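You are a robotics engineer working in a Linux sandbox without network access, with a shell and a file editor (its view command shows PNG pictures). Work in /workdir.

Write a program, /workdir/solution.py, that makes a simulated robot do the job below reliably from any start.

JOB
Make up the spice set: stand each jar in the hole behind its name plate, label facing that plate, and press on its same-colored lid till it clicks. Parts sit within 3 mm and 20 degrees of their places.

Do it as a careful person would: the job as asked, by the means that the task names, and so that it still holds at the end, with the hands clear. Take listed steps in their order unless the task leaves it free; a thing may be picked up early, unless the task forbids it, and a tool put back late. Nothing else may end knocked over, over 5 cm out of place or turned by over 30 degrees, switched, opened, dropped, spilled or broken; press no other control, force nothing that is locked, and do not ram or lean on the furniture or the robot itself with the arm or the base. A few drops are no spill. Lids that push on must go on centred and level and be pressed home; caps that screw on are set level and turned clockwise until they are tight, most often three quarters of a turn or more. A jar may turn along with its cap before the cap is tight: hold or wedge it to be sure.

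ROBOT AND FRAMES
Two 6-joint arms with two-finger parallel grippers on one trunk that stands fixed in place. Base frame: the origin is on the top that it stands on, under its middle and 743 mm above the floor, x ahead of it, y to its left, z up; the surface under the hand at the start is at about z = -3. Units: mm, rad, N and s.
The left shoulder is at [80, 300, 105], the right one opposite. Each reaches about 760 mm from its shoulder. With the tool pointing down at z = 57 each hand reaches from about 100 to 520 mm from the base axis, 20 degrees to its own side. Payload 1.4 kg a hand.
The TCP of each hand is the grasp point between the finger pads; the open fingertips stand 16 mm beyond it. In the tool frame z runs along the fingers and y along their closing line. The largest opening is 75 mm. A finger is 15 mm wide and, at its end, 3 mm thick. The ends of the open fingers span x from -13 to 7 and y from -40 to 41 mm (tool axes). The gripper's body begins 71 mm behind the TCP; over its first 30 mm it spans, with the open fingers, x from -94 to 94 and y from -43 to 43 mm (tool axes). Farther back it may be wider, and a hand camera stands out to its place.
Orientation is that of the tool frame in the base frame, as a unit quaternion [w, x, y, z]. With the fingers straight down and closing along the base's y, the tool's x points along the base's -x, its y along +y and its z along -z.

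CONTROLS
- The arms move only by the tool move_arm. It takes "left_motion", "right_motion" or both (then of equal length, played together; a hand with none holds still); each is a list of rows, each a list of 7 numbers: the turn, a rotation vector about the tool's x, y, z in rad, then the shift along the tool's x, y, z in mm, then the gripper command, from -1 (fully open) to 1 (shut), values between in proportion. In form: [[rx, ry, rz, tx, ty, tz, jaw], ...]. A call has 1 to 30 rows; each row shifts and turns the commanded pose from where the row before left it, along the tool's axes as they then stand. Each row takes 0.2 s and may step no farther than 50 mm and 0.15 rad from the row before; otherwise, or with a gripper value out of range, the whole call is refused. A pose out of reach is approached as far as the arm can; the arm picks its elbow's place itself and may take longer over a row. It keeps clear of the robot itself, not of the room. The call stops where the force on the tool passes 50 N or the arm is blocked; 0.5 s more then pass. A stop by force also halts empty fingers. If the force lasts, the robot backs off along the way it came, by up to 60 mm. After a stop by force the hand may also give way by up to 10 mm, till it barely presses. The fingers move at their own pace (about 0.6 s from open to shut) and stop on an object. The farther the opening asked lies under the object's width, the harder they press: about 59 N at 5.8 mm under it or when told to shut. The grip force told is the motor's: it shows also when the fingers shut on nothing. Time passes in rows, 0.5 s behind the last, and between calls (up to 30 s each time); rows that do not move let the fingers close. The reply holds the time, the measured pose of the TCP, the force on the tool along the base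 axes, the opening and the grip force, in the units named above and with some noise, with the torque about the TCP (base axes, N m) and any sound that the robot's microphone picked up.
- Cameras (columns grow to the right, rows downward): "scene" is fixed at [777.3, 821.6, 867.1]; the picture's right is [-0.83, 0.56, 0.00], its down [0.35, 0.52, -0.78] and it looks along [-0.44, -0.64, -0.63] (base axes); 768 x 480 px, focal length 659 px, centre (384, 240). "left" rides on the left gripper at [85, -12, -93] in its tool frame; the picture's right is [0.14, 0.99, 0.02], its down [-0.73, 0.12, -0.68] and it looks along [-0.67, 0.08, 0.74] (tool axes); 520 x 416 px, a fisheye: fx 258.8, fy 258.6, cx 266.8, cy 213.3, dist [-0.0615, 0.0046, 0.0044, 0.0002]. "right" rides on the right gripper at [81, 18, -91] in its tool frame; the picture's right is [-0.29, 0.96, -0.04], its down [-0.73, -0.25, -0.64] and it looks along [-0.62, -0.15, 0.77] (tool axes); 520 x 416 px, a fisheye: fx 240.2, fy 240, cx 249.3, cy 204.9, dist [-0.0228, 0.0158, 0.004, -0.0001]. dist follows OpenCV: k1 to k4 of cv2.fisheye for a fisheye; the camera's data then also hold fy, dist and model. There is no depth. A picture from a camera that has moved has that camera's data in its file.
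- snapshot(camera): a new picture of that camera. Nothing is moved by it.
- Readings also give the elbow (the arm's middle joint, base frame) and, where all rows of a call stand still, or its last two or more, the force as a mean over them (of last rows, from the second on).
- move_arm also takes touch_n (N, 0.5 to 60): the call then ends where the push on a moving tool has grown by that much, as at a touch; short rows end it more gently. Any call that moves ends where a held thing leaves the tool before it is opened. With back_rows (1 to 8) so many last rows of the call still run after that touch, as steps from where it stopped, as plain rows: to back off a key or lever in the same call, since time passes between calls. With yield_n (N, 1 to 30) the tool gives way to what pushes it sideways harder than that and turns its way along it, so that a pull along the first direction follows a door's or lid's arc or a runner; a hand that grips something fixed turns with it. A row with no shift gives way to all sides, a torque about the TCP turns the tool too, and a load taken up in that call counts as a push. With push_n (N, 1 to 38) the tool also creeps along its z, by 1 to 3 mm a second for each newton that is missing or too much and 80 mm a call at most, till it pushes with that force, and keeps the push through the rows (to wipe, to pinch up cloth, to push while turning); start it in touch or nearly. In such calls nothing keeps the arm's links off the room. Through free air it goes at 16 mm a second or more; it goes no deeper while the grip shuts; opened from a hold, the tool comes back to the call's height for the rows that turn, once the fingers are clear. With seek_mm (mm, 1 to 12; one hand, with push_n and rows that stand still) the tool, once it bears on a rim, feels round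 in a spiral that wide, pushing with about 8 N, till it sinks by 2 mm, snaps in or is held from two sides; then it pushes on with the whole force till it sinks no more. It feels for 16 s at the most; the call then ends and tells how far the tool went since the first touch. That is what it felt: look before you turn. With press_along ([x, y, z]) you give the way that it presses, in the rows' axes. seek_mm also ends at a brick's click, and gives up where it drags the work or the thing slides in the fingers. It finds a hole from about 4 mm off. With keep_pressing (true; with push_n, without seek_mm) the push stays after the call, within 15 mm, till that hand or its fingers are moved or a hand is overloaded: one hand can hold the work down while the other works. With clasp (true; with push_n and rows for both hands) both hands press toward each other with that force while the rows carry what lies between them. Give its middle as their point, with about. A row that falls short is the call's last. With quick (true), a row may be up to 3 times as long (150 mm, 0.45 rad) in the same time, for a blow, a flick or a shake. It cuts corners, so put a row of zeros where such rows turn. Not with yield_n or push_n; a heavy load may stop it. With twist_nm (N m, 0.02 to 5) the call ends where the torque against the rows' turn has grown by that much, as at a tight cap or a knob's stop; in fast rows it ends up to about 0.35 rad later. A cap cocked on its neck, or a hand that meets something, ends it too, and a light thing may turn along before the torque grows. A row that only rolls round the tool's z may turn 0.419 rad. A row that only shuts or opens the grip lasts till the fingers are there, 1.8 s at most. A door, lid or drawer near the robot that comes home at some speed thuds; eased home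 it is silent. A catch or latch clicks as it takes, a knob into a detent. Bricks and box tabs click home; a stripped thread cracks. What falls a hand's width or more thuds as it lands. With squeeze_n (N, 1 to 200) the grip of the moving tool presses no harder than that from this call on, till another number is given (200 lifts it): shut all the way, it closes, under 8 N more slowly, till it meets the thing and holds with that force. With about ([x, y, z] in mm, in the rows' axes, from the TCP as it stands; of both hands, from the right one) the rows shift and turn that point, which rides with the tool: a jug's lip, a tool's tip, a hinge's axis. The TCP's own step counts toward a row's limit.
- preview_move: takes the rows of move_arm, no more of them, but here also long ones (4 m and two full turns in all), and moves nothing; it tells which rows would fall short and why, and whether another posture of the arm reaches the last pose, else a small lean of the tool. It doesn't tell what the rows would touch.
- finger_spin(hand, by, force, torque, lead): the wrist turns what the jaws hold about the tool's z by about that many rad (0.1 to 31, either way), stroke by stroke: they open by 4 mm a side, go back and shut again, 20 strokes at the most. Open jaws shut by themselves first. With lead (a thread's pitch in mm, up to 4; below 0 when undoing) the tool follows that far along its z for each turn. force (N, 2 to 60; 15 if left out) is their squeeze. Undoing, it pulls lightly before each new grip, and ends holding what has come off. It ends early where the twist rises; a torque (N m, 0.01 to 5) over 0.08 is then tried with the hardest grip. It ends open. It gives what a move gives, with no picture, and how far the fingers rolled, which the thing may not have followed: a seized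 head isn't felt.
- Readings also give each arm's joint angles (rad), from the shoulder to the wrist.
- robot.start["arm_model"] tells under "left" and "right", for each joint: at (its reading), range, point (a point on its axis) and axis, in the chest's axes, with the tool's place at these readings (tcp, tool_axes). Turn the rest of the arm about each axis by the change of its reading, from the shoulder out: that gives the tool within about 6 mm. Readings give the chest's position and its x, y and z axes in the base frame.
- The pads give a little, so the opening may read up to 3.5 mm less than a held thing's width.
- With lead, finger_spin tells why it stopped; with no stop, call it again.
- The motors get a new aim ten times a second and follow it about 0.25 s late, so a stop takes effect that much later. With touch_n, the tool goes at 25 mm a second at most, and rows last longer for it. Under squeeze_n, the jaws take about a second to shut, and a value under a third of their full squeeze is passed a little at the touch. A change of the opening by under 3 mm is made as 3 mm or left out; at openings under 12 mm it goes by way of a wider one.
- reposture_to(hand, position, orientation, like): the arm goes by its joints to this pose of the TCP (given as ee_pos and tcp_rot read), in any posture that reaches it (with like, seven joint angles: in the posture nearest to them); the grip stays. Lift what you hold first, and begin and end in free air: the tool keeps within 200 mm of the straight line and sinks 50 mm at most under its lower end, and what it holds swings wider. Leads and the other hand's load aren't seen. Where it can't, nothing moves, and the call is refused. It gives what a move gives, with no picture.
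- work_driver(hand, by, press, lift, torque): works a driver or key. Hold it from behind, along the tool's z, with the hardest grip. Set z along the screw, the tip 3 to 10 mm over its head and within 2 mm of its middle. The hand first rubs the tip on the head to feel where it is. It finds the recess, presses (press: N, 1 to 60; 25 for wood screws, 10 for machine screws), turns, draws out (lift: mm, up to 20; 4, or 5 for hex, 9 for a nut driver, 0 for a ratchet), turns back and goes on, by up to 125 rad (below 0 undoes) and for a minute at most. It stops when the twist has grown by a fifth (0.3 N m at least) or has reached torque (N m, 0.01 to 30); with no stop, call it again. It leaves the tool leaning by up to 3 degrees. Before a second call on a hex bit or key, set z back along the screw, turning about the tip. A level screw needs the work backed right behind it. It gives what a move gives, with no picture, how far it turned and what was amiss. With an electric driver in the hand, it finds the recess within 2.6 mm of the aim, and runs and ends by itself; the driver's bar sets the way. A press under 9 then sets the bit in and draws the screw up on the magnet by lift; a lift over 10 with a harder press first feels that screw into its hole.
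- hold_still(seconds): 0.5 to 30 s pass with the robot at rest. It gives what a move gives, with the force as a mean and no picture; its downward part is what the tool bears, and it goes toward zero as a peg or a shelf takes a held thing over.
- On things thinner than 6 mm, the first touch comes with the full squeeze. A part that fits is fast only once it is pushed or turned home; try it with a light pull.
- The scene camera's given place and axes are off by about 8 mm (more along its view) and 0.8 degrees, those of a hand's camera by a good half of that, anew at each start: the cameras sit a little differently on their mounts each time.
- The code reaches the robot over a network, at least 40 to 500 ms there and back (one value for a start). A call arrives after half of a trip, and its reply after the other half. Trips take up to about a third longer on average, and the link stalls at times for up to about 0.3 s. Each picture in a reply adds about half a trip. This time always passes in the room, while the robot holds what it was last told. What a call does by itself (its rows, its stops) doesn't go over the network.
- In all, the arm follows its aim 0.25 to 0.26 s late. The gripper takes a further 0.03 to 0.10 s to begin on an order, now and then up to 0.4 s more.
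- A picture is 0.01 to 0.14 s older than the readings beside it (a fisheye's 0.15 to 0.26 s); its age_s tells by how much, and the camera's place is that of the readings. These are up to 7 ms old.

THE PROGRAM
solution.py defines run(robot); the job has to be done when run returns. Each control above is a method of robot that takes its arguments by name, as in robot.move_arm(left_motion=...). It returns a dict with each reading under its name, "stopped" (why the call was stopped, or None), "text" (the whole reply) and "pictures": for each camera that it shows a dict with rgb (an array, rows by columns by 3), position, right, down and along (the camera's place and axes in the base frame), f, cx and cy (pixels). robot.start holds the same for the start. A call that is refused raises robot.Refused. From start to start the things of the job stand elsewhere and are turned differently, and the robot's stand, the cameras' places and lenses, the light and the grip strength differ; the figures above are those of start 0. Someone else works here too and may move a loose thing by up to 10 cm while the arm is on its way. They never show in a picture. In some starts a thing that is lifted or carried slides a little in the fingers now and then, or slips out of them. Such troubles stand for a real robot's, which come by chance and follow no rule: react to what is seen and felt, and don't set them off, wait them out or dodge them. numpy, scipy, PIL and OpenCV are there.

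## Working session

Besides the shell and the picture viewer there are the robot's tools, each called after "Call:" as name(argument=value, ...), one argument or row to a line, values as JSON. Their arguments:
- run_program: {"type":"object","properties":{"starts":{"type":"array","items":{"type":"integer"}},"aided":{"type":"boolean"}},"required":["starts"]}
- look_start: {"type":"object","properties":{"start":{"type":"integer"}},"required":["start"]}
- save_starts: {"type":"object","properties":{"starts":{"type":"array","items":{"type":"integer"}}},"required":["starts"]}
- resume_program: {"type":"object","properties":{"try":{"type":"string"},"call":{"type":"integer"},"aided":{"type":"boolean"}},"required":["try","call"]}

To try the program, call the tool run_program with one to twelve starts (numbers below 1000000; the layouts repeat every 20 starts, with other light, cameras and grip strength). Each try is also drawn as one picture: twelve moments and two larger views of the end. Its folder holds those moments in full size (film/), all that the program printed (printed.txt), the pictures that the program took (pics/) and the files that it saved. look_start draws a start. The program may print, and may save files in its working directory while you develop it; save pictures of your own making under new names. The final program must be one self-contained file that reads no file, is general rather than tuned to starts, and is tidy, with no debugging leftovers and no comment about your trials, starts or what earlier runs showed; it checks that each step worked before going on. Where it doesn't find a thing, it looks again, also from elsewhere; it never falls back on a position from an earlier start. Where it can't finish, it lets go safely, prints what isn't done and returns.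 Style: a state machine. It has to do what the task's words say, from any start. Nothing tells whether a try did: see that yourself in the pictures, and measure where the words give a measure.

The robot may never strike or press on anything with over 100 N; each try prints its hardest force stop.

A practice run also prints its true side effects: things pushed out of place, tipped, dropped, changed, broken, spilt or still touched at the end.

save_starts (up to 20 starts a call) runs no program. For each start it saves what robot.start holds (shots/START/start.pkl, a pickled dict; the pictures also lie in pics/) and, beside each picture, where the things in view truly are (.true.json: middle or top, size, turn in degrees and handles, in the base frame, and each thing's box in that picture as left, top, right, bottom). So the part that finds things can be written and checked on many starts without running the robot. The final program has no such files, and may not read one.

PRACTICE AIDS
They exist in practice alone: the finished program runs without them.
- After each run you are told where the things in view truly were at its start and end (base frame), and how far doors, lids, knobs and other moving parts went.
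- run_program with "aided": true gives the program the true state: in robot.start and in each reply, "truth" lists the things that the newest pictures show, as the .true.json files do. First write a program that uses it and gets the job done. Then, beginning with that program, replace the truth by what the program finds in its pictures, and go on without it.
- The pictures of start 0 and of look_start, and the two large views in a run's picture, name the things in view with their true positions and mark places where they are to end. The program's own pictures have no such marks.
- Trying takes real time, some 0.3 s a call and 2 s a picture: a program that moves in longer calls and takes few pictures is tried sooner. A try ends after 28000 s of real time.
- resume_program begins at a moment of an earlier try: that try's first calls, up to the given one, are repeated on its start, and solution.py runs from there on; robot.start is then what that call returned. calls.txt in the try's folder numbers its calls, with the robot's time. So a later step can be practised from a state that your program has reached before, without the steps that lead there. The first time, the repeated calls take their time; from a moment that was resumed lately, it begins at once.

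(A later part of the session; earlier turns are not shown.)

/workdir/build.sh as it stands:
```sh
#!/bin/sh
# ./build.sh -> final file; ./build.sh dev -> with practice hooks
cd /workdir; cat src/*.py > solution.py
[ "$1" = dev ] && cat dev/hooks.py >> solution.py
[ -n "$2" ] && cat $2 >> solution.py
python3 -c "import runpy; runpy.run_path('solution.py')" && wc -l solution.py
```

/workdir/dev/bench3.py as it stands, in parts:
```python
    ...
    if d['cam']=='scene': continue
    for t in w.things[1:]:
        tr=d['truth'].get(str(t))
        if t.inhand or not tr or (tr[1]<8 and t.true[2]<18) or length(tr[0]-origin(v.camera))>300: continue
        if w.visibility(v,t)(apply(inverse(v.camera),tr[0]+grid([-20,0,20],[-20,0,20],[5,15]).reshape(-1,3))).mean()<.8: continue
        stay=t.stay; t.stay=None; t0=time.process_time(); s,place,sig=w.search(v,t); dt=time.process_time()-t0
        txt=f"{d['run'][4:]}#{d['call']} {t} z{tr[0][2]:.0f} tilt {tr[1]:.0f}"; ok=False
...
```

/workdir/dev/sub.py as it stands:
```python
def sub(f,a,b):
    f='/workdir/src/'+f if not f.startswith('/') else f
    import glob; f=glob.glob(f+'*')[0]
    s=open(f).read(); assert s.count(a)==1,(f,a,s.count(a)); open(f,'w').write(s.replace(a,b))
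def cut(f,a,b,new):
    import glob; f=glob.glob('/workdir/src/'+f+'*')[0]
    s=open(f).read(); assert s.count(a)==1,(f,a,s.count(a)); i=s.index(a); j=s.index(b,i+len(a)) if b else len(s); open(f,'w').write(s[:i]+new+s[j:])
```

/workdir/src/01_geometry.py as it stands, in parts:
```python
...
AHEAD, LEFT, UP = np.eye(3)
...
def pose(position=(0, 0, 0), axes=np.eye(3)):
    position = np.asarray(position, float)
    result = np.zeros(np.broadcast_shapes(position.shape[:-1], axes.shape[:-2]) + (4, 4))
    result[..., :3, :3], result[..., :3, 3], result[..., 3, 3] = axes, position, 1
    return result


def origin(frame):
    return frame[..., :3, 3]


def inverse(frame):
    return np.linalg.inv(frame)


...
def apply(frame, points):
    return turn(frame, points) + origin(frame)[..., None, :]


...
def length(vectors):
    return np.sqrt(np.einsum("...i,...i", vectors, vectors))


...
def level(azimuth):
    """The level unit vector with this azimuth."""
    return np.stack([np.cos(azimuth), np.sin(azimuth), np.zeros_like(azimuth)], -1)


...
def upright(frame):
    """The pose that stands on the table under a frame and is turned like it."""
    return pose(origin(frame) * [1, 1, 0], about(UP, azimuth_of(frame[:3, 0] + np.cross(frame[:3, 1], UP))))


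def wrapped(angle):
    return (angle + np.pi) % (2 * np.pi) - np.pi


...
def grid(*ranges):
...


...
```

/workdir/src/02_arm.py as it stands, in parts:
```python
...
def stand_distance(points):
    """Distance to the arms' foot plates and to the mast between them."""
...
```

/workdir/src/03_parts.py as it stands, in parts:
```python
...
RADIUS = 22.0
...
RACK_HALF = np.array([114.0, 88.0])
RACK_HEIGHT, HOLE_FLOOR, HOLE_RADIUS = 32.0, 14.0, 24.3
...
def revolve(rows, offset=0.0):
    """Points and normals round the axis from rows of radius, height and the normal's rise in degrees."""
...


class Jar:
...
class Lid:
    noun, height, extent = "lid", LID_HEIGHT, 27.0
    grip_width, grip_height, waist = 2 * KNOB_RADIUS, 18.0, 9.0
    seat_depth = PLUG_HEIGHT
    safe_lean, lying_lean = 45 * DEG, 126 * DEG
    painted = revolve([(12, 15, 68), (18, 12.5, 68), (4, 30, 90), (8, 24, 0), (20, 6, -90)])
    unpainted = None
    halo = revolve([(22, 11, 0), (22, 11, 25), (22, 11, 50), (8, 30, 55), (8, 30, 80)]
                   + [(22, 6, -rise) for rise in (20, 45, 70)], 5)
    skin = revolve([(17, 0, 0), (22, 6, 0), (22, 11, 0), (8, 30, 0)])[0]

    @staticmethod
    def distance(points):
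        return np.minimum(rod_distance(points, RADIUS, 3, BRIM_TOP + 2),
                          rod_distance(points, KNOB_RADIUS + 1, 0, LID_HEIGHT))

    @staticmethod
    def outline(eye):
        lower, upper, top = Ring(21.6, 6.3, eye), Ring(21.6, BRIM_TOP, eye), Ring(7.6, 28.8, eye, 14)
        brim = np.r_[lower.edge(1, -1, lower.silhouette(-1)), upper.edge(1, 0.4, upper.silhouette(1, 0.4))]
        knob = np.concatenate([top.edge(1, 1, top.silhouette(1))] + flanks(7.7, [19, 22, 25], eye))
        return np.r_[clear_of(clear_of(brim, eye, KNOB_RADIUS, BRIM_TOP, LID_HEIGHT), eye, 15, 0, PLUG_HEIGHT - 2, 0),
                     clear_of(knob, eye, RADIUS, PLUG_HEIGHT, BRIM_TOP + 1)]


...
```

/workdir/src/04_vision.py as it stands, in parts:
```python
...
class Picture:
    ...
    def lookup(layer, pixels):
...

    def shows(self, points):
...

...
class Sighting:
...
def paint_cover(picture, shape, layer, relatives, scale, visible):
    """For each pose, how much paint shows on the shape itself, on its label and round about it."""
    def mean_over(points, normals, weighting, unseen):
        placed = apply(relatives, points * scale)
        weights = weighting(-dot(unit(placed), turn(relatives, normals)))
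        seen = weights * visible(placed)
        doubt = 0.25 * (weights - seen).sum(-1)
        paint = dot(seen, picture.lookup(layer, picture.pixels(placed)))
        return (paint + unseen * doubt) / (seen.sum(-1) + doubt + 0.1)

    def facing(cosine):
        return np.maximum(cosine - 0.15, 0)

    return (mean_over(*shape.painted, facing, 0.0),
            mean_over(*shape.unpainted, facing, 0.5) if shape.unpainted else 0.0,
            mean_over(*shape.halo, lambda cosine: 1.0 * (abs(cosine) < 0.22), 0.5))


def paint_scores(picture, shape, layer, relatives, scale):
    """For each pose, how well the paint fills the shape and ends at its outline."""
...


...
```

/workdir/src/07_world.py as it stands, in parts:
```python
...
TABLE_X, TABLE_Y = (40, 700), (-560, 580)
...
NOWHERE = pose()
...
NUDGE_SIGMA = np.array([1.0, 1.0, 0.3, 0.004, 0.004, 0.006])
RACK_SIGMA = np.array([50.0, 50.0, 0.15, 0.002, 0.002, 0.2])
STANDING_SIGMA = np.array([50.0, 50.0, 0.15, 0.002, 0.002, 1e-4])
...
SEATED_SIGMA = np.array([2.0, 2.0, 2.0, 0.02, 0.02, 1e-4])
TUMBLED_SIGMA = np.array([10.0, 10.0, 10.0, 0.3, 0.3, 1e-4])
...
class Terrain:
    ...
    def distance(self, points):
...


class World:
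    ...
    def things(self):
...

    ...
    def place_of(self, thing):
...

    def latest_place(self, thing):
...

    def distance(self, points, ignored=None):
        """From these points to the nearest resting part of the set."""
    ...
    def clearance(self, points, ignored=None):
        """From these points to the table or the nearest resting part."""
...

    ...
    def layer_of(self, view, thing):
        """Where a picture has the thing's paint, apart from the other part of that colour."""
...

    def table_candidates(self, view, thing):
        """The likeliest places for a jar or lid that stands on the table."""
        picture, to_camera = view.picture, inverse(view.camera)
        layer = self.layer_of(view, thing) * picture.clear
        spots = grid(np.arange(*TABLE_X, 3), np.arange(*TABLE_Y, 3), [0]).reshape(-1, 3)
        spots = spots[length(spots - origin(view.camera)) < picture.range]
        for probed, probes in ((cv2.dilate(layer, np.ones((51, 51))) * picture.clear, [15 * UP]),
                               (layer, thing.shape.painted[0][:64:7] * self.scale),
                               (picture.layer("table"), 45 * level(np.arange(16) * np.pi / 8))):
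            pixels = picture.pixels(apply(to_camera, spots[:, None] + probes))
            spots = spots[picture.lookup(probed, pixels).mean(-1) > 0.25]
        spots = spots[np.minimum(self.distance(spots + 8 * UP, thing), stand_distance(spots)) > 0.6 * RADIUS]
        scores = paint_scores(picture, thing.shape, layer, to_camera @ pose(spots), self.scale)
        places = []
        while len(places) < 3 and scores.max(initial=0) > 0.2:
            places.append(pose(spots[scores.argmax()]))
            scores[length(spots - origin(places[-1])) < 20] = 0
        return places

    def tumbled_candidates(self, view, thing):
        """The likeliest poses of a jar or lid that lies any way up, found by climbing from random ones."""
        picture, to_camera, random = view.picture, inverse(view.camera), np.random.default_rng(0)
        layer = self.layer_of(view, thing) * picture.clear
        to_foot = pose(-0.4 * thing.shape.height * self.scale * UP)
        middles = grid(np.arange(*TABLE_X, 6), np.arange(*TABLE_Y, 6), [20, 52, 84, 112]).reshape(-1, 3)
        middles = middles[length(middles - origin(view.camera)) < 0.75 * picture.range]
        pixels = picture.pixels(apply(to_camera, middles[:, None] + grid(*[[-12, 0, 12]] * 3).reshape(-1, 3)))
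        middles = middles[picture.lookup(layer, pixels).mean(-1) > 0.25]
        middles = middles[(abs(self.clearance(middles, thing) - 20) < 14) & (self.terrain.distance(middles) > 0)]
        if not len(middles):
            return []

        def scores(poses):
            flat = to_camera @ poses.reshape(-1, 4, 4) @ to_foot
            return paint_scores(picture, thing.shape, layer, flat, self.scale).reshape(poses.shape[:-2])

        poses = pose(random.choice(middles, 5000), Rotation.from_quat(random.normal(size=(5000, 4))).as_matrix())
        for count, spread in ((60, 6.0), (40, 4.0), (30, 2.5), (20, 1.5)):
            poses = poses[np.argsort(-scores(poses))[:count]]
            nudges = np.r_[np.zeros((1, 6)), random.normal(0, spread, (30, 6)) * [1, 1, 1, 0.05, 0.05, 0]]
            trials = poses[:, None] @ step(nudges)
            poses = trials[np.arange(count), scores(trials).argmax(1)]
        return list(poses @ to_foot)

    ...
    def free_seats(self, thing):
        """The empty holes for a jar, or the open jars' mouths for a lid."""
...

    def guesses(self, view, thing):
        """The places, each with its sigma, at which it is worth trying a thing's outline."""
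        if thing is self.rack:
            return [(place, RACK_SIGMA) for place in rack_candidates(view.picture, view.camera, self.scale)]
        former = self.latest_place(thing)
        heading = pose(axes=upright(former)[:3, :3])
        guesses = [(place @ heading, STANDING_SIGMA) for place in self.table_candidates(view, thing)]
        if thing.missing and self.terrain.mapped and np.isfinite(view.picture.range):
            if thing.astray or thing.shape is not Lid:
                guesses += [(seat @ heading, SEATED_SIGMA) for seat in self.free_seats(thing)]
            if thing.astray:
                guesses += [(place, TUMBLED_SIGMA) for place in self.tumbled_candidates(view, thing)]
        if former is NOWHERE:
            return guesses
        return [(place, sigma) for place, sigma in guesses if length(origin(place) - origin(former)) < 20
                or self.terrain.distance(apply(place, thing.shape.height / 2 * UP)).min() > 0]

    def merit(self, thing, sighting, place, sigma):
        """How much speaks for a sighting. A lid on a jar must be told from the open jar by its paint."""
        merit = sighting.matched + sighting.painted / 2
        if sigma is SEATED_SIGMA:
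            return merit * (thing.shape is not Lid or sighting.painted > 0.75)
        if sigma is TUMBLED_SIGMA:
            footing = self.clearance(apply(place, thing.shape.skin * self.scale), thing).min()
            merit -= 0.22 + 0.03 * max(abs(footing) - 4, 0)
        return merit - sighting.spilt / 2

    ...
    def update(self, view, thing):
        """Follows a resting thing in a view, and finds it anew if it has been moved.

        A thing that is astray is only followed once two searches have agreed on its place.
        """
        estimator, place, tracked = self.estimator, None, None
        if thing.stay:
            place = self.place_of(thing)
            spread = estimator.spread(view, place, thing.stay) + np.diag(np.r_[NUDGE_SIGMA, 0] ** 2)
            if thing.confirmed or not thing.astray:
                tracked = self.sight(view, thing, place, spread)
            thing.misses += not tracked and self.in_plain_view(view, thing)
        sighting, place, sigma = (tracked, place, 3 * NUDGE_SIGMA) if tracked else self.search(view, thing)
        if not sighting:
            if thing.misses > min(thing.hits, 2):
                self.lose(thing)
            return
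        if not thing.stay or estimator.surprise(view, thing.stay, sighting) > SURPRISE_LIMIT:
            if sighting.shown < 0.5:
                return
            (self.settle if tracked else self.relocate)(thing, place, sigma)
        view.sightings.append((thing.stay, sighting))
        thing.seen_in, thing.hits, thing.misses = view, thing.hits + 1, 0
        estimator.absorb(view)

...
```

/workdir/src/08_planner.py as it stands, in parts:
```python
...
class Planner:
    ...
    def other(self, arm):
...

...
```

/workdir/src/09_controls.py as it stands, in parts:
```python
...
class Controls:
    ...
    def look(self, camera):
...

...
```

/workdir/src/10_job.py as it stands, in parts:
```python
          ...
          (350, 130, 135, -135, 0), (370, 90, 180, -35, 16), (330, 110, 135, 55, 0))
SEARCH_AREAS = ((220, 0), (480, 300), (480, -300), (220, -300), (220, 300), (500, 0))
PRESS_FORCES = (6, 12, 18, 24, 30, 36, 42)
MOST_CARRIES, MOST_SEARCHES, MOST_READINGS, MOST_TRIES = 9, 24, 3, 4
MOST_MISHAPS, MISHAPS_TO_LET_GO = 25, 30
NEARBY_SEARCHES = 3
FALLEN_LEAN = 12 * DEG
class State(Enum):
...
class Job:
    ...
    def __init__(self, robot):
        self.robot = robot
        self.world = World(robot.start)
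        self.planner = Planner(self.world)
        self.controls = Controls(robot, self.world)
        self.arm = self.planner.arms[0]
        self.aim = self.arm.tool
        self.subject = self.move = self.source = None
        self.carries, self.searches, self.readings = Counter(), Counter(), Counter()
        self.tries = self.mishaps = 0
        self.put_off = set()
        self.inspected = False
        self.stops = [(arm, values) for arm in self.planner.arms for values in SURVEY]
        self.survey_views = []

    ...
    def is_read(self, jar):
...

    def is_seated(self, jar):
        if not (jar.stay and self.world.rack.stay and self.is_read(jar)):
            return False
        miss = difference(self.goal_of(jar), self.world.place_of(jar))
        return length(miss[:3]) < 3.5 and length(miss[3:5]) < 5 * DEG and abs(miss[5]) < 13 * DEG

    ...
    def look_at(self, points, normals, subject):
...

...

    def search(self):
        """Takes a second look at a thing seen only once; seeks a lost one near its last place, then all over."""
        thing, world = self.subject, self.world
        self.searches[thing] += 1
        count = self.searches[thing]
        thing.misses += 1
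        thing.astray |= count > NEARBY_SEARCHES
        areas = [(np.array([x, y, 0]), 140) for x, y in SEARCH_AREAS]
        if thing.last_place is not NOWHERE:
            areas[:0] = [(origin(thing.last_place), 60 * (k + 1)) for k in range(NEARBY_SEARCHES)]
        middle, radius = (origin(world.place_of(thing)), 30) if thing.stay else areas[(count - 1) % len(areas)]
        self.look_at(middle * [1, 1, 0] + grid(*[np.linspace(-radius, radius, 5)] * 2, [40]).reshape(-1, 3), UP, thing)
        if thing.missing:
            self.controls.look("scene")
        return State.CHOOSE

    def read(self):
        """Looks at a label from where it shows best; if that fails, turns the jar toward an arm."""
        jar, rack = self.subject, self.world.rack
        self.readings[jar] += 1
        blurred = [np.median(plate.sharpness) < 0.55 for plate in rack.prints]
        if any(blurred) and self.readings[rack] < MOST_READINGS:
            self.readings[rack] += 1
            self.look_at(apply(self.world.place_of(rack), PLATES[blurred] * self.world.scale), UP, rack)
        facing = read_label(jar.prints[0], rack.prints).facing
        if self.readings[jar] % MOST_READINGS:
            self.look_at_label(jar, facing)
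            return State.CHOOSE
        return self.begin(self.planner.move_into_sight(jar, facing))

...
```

View /workdir/tmp/a.png

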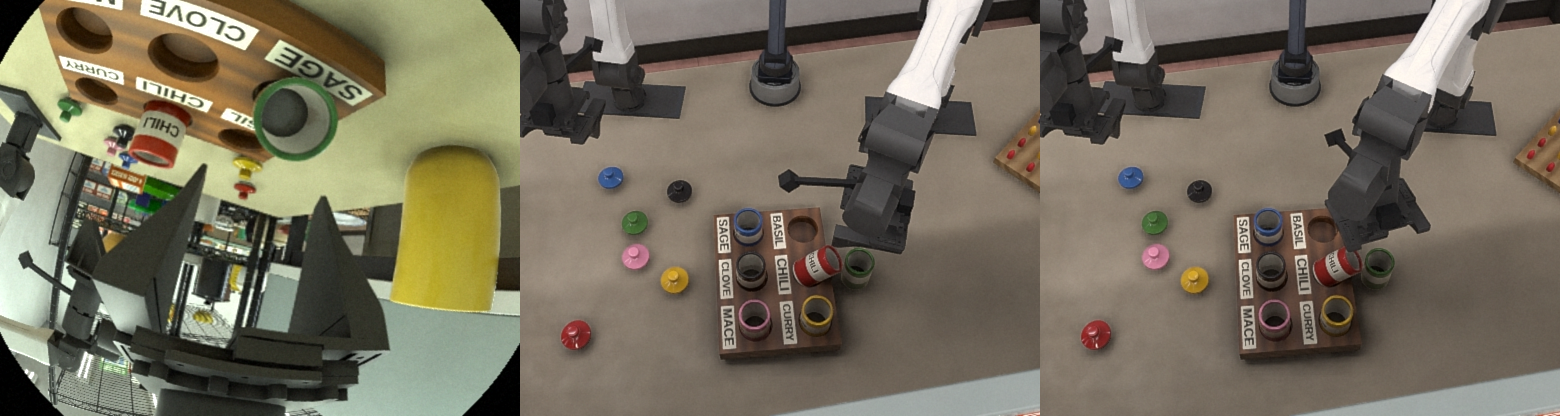

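```bash
cd /workdir && python3 - <<'E'
exec(open('dev/sub.py').read())
sub('01','''def wrapped(angle):''','''def spun_like(frame, other):
    """The frame turned about its own z till it is most like the other."""
    return frame @ pose(axes=upright(inverse(frame) @ other)[:3, :3])


def wrapped(angle):''')
cut('07','''        former = self.latest_place(thing)
        heading =''','''    def merit(''','''        guesses = [(place, STANDING_SIGMA) for place in self.table_candidates(view, thing)]
        if thing.missing and self.terrain.mapped and np.isfinite(view.picture.range):
            if thing.astray or thing.shape is not Lid:
                guesses += [(seat, SEATED_SIGMA) for seat in self.free_seats(thing)]
            if thing.astray:
                guesses += [(place, TUMBLED_SIGMA) for place in self.tumbled_candidates(view, thing)]
        former = self.latest_place(thing)
        return [(spun_like(place, former), sigma) for place, sigma in guesses
                if former is NOWHERE or length(origin(place) - origin(former)) < 20
                or self.terrain.distance(apply(place, thing.shape.height / 2 * UP)).min() > 0]

''')
cut('07','''            footing = self.clearance''','''        return merit - sighting''','''            skin = apply(place, thing.shape.skin * self.scale)
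            footing = self.clearance(skin, thing).min()
            merit -= 0.1 + 0.03 * max(4, footing, -skin[:, 2].min(), -footing - Jar.seat_depth)
''')
sub('07','''        estimator, place, tracked = self.estimator, None, None
''','''        estimator, place, tracked = self.estimator, None, None
        nudge = ROLL_SIGMA if thing.astray else NUDGE_SIGMA
''')
sub('07','np.diag(np.r_[NUDGE_SIGMA, 0] ** 2)','np.diag(np.r_[nudge, 0] ** 2)')
sub('07','(tracked, place, 3 * NUDGE_SIGMA)','(tracked, place, 3 * nudge)')
sub('07','''RACK_SIGMA =''','''ROLL_SIGMA = np.array([2.0, 2.0, 2.0, 0.06, 0.06, 1e-4])
RACK_SIGMA =''')
sub('/workdir/dev/bench3.py',"stay=t.stay; t.stay=None;","stay=t.stay; t.stay=None; t.astray=True;")
sub('/workdir/dev/bench3.py',"    for t in w.things[1:]:\n","    for t in w.things[1:]:\n        if t.shape is ClosedJar: continue\n")
E
for i in $(seq 56); do [ $(grep -c "^016" tmp/mk.txt) -ge 6 ] && break; sleep 10; done; grep "^016" tmp/mk.txt
```

```text
016_start30 110
016_start33 143
016_start34 107
016_start16 125
016_start22 119
016_start28 141
```

```bash
cd /workdir && for i in $(seq 30); do [ $(grep -c "^016" tmp/mk.txt) -ge 6 ] && break; sleep 10; done; for r in 33 30 16 22; do python3 dev/bench3.py 016_start$r | tail -1; cp tmp/a.png tmp/a$r.png; done; python3 dev/bench3.py 016_start34 | cut -c1-90; python3 -c "
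import cv2,numpy as np
I=[cv2.imread('/workdir/tmp/a%s.png'%r)[:220] for r in ('16','22','')]
cv2.imwrite('/workdir/tmp/a.png',np.vstack([np.pad(i,((0,0),(0,1320-i.shape[1]),(0,0))) for i in I]))"
```

```text
{('jar', False, 'ok'): 33, ('jar', False, 'wrong'): 7, ('jar', False, 'none'): 8}
{('jar', False, 'ok'): 20, ('jar', False, 'none'): 2, ('jar', False, 'wrong'): 2, ('lid', False, 'ok'): 3}
{('jar', False, 'ok'): 4, ('jar', False, 'none'): 1, ('lid', False, 'wrong'): 1, ('lid', False, 'none'): 3, ('lid', False, 'ok'): 5}
{('jar', False, 'wrong'): 1, ('jar', False, 'ok'): 3, ('jar', False, 'none'): 1, ('lid', True, 'none'): 11, ('lid', True, 'wrong'): 2, ('lid', False, 'ok'): 3}
{('lid', False, 'ok'): 2}
```

View /workdir/tmp/a.png

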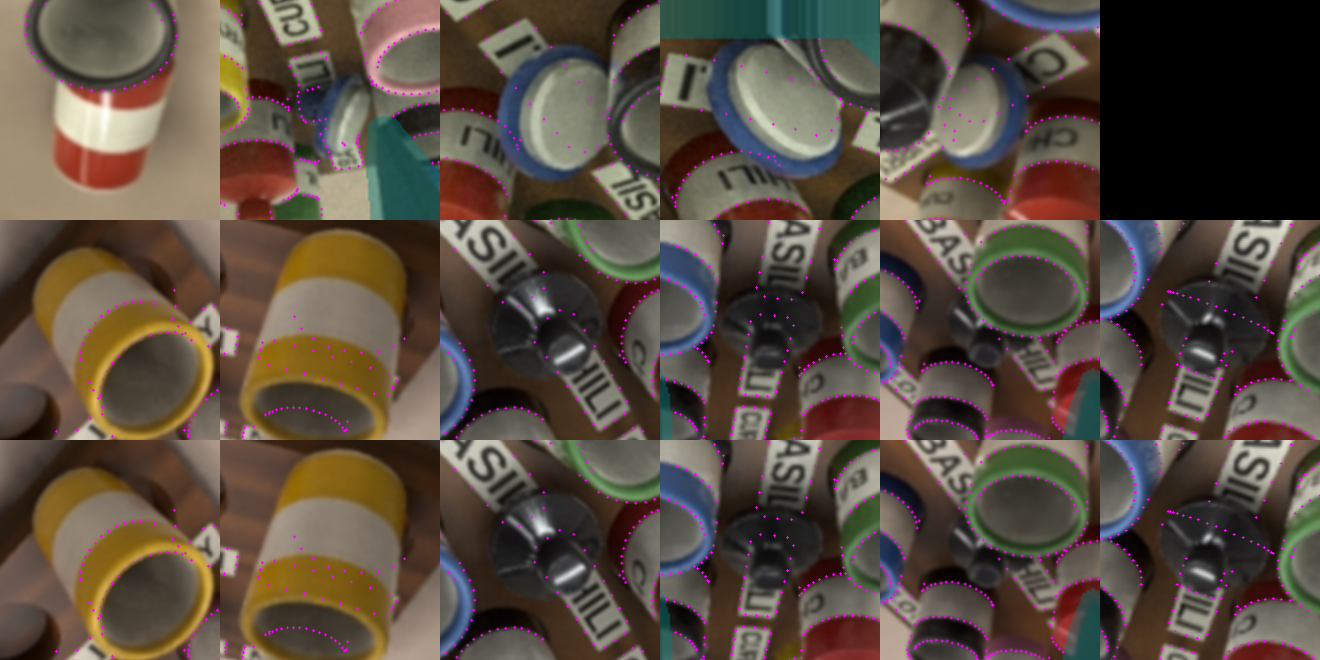

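```bash
cd /workdir && python3 - <<'E'
exec(open('dev/sub.py').read())
cut('07','''    def table_candidates(self, view, thing):''','''        scores = paint_scores(picture, thing.shape, layer, to_camera @ pose(spots)''','''    def standing_candidates(self, view, thing):
        """The likeliest places for a jar or lid that stands on the table or, if astray, on the rack."""
        picture, to_camera = view.picture, inverse(view.camera)
        layer = self.layer_of(view, thing) * picture.clear

        def passing(spots, probed, probes):
            pixels = picture.pixels(apply(to_camera, spots[:, None] + probes))
            return spots[picture.lookup(probed, pixels).mean(-1) > 0.25]

        spots = grid(np.arange(*TABLE_X, 3), np.arange(*TABLE_Y, 3), [0]).reshape(-1, 3)
        spots = spots[length(spots - origin(view.camera)) < picture.range]
        spots = passing(spots, cv2.dilate(layer, np.ones((51, 51))) * picture.clear, [15 * UP])
        spots = passing(spots, picture.layer("table"), 45 * level(np.arange(16) * np.pi / 8))
        if thing.astray and self.rack.stay:
            top = grid(*(np.arange(-half, half, 3) for half in RACK_HALF), [RACK_HEIGHT]).reshape(-1, 3)
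            spots = np.r_[spots, apply(self.place_of(self.rack), top * self.scale)]
        spots = passing(spots, layer, thing.shape.painted[0][:64:7] * self.scale)
        spots = spots[np.minimum(self.distance(spots + 15 * UP, thing), stand_distance(spots)) > 0.6 * RADIUS]
''')
sub('07','self.table_candidates(view, thing)','self.standing_candidates(view, thing)')
sub('03','''    unpainted = None
''','''    unpainted = revolve([(10, 0, -90)])
''')
sub('04','''mean_over(*shape.unpainted, facing, 0.5) if shape.unpainted else 0.0,''','''mean_over(*shape.unpainted, facing, 0.5),''')
sub('07','''middles[picture.lookup(layer, pixels).mean(-1) > 0.25]''','''middles[picture.lookup(layer, pixels).mean(-1) > 0.14]''')
sub('10','''SEARCH_AREAS = ((220, 0), (480, 300), (480, -300), (220, -300), (220, 300), (500, 0))
''','''SEARCH_POINTS = grid(np.arange(90, 660, 40), np.arange(-520, 521, 40), [40]).reshape(-1, 3)
SEARCH_PATCHES = length(SEARCH_POINTS[:, None] - SEARCH_POINTS) < 95
''')
sub('10','''        self.put_off = set()
''','''        self.put_off, self.chances = set(), {}
''')
cut('10','''    def search(self):''','''    def read(self):''','''    def search(self):
        """Takes a second look at a thing seen only once, or seeks a lost one where it most likely is."""
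        thing, world = self.subject, self.world
        self.searches[thing] += 1
        thing.misses += 1
        thing.astray |= self.searches[thing] > SEARCHES_TILL_ASTRAY
        chances = self.chances.setdefault(thing, 1 / np.hypot(length(SEARCH_POINTS - origin(thing.last_place)), 100))
        if thing.stay:
            self.look_at(apply(world.place_of(thing), thing.shape.skin[::3]) + 10 * UP, UP, thing)
        else:
            patch = SEARCH_PATCHES[(SEARCH_PATCHES @ chances).argmax()]
            chances[patch] *= 0.7
            self.look_at(SEARCH_POINTS[patch], UP, thing)
            points = apply(inverse(self.arm.tool @ self.arm.mount), SEARCH_POINTS)
            chances[self.arm.open_picture.shows(points) & (length(points) < 260)] *= 0.75
        if thing.missing:
            self.controls.look("scene")
        if thing.confirmed:
            del self.chances[thing]
        return State.CHOOSE

''')
sub('10','NEARBY_SEARCHES = 3','SEARCHES_TILL_ASTRAY = 3')
sub('10','''        if not (jar.stay and self.world.rack.stay and self.is_read(jar)):''','''        if jar.astray or not (jar.stay and self.world.rack.stay and self.is_read(jar)):''')
E
./build.sh dev; for r in 016_start16 016_start22 016_start34 015_start16 015_start11 015_start27; do python3 dev/bench3.py $r | tail -1; done; grep -h "PLAN\|DROP\|PRINT\|MISSED green\|LOST" runs/016_start28/out.txt | sed -n 2,14p | cut -c1-130
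```

```text
2163 solution.py
{('jar', False, 'ok'): 4, ('jar', False, 'none'): 1, ('lid', False, 'wrong'): 1, ('lid', False, 'ok'): 6, ('lid', False, 'none'): 2}
{('jar', False, 'ok'): 5, ('lid', True, 'none'): 10, ('lid', True, 'wrong'): 1, ('lid', True, 'ok'): 2, ('lid', False, 'ok'): 3}
{('lid', False, 'ok'): 2}
{('jar', False, 'ok'): 17, ('lid', False, 'ok'): 8, ('lid', False, 'wrong'): 3, ('lid', False, 'none'): 3}
{('lid', False, 'none'): 2, ('lid', False, 'ok'): 2}
{('jar', False, 'ok'): 13, ('lid', False, 'wrong'): 6, ('lid', False, 'ok'): 26, ('lid', False, 'none'): 13, ('jar', False, 'none'): 1}
DROP green jar in carry row 11 of 19
PRINT carry: the held thing left the tool
PRINT The green jar slipped out of the fingers.
  LOOK #58 right n=6 LOST green jar 
  LOOK #84 left n=5 LOST green jar 
  PLAN blue jar right from [248 169 0] lean 0>0 tilt 17>17 az 90 to [444 27 13] az 38 final cost 5.5 cpu 0.2
PRINT align: the arm fell short
  PLAN blue jar right from [412 -150 0] lean 0>0 tilt 17>17 az 120 to [444 27 13] az 68 final cost 5.5 cpu 0.2
PRINT align: the arm fell short
  PLAN green jar right from [458 12 42] lean 75>0 tilt -34>40 az 128 to [485 150 0] az 40 STAGE cost 12.7 cpu 4.8
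  PLAN green jar right from [459 15 40] lean 73>0 tilt -33>40 az 132 to [485 150 0] az 40 STAGE cost 11.8 cpu 5.1
  PLAN green jar left from [489 152 0] lean 0>0 tilt 24>24 az -90 to [430 -53 13] az -26 final cost 6.0 cpu 0.2
  PLAN blue jar right from [486 -151 0] lean 0>0 tilt 24>24 az -20 to [444 28 13] az 98 final cost 6.0 cpu 0.2
```

```bash
cd /workdir && python3 - <<'E'
exec(open('dev/sub.py').read())
sub('10','''        if jar.astray or not (jar.stay and self.world.rack.stay and self.is_read(jar)):''','''        """A jar that has merely fallen into its hole does not count; it is set down anew."""
        if not (jar.stay and self.world.rack.stay and self.is_read(jar)) or jar.astray and jar.shape is Jar:''')
E
./build.sh dev; rm -f runs/012*/rec.pkl; df -h . | tail -1
```

```text
2164 solution.py
/dev/vda        252G  5.3G   76G   7% /
```

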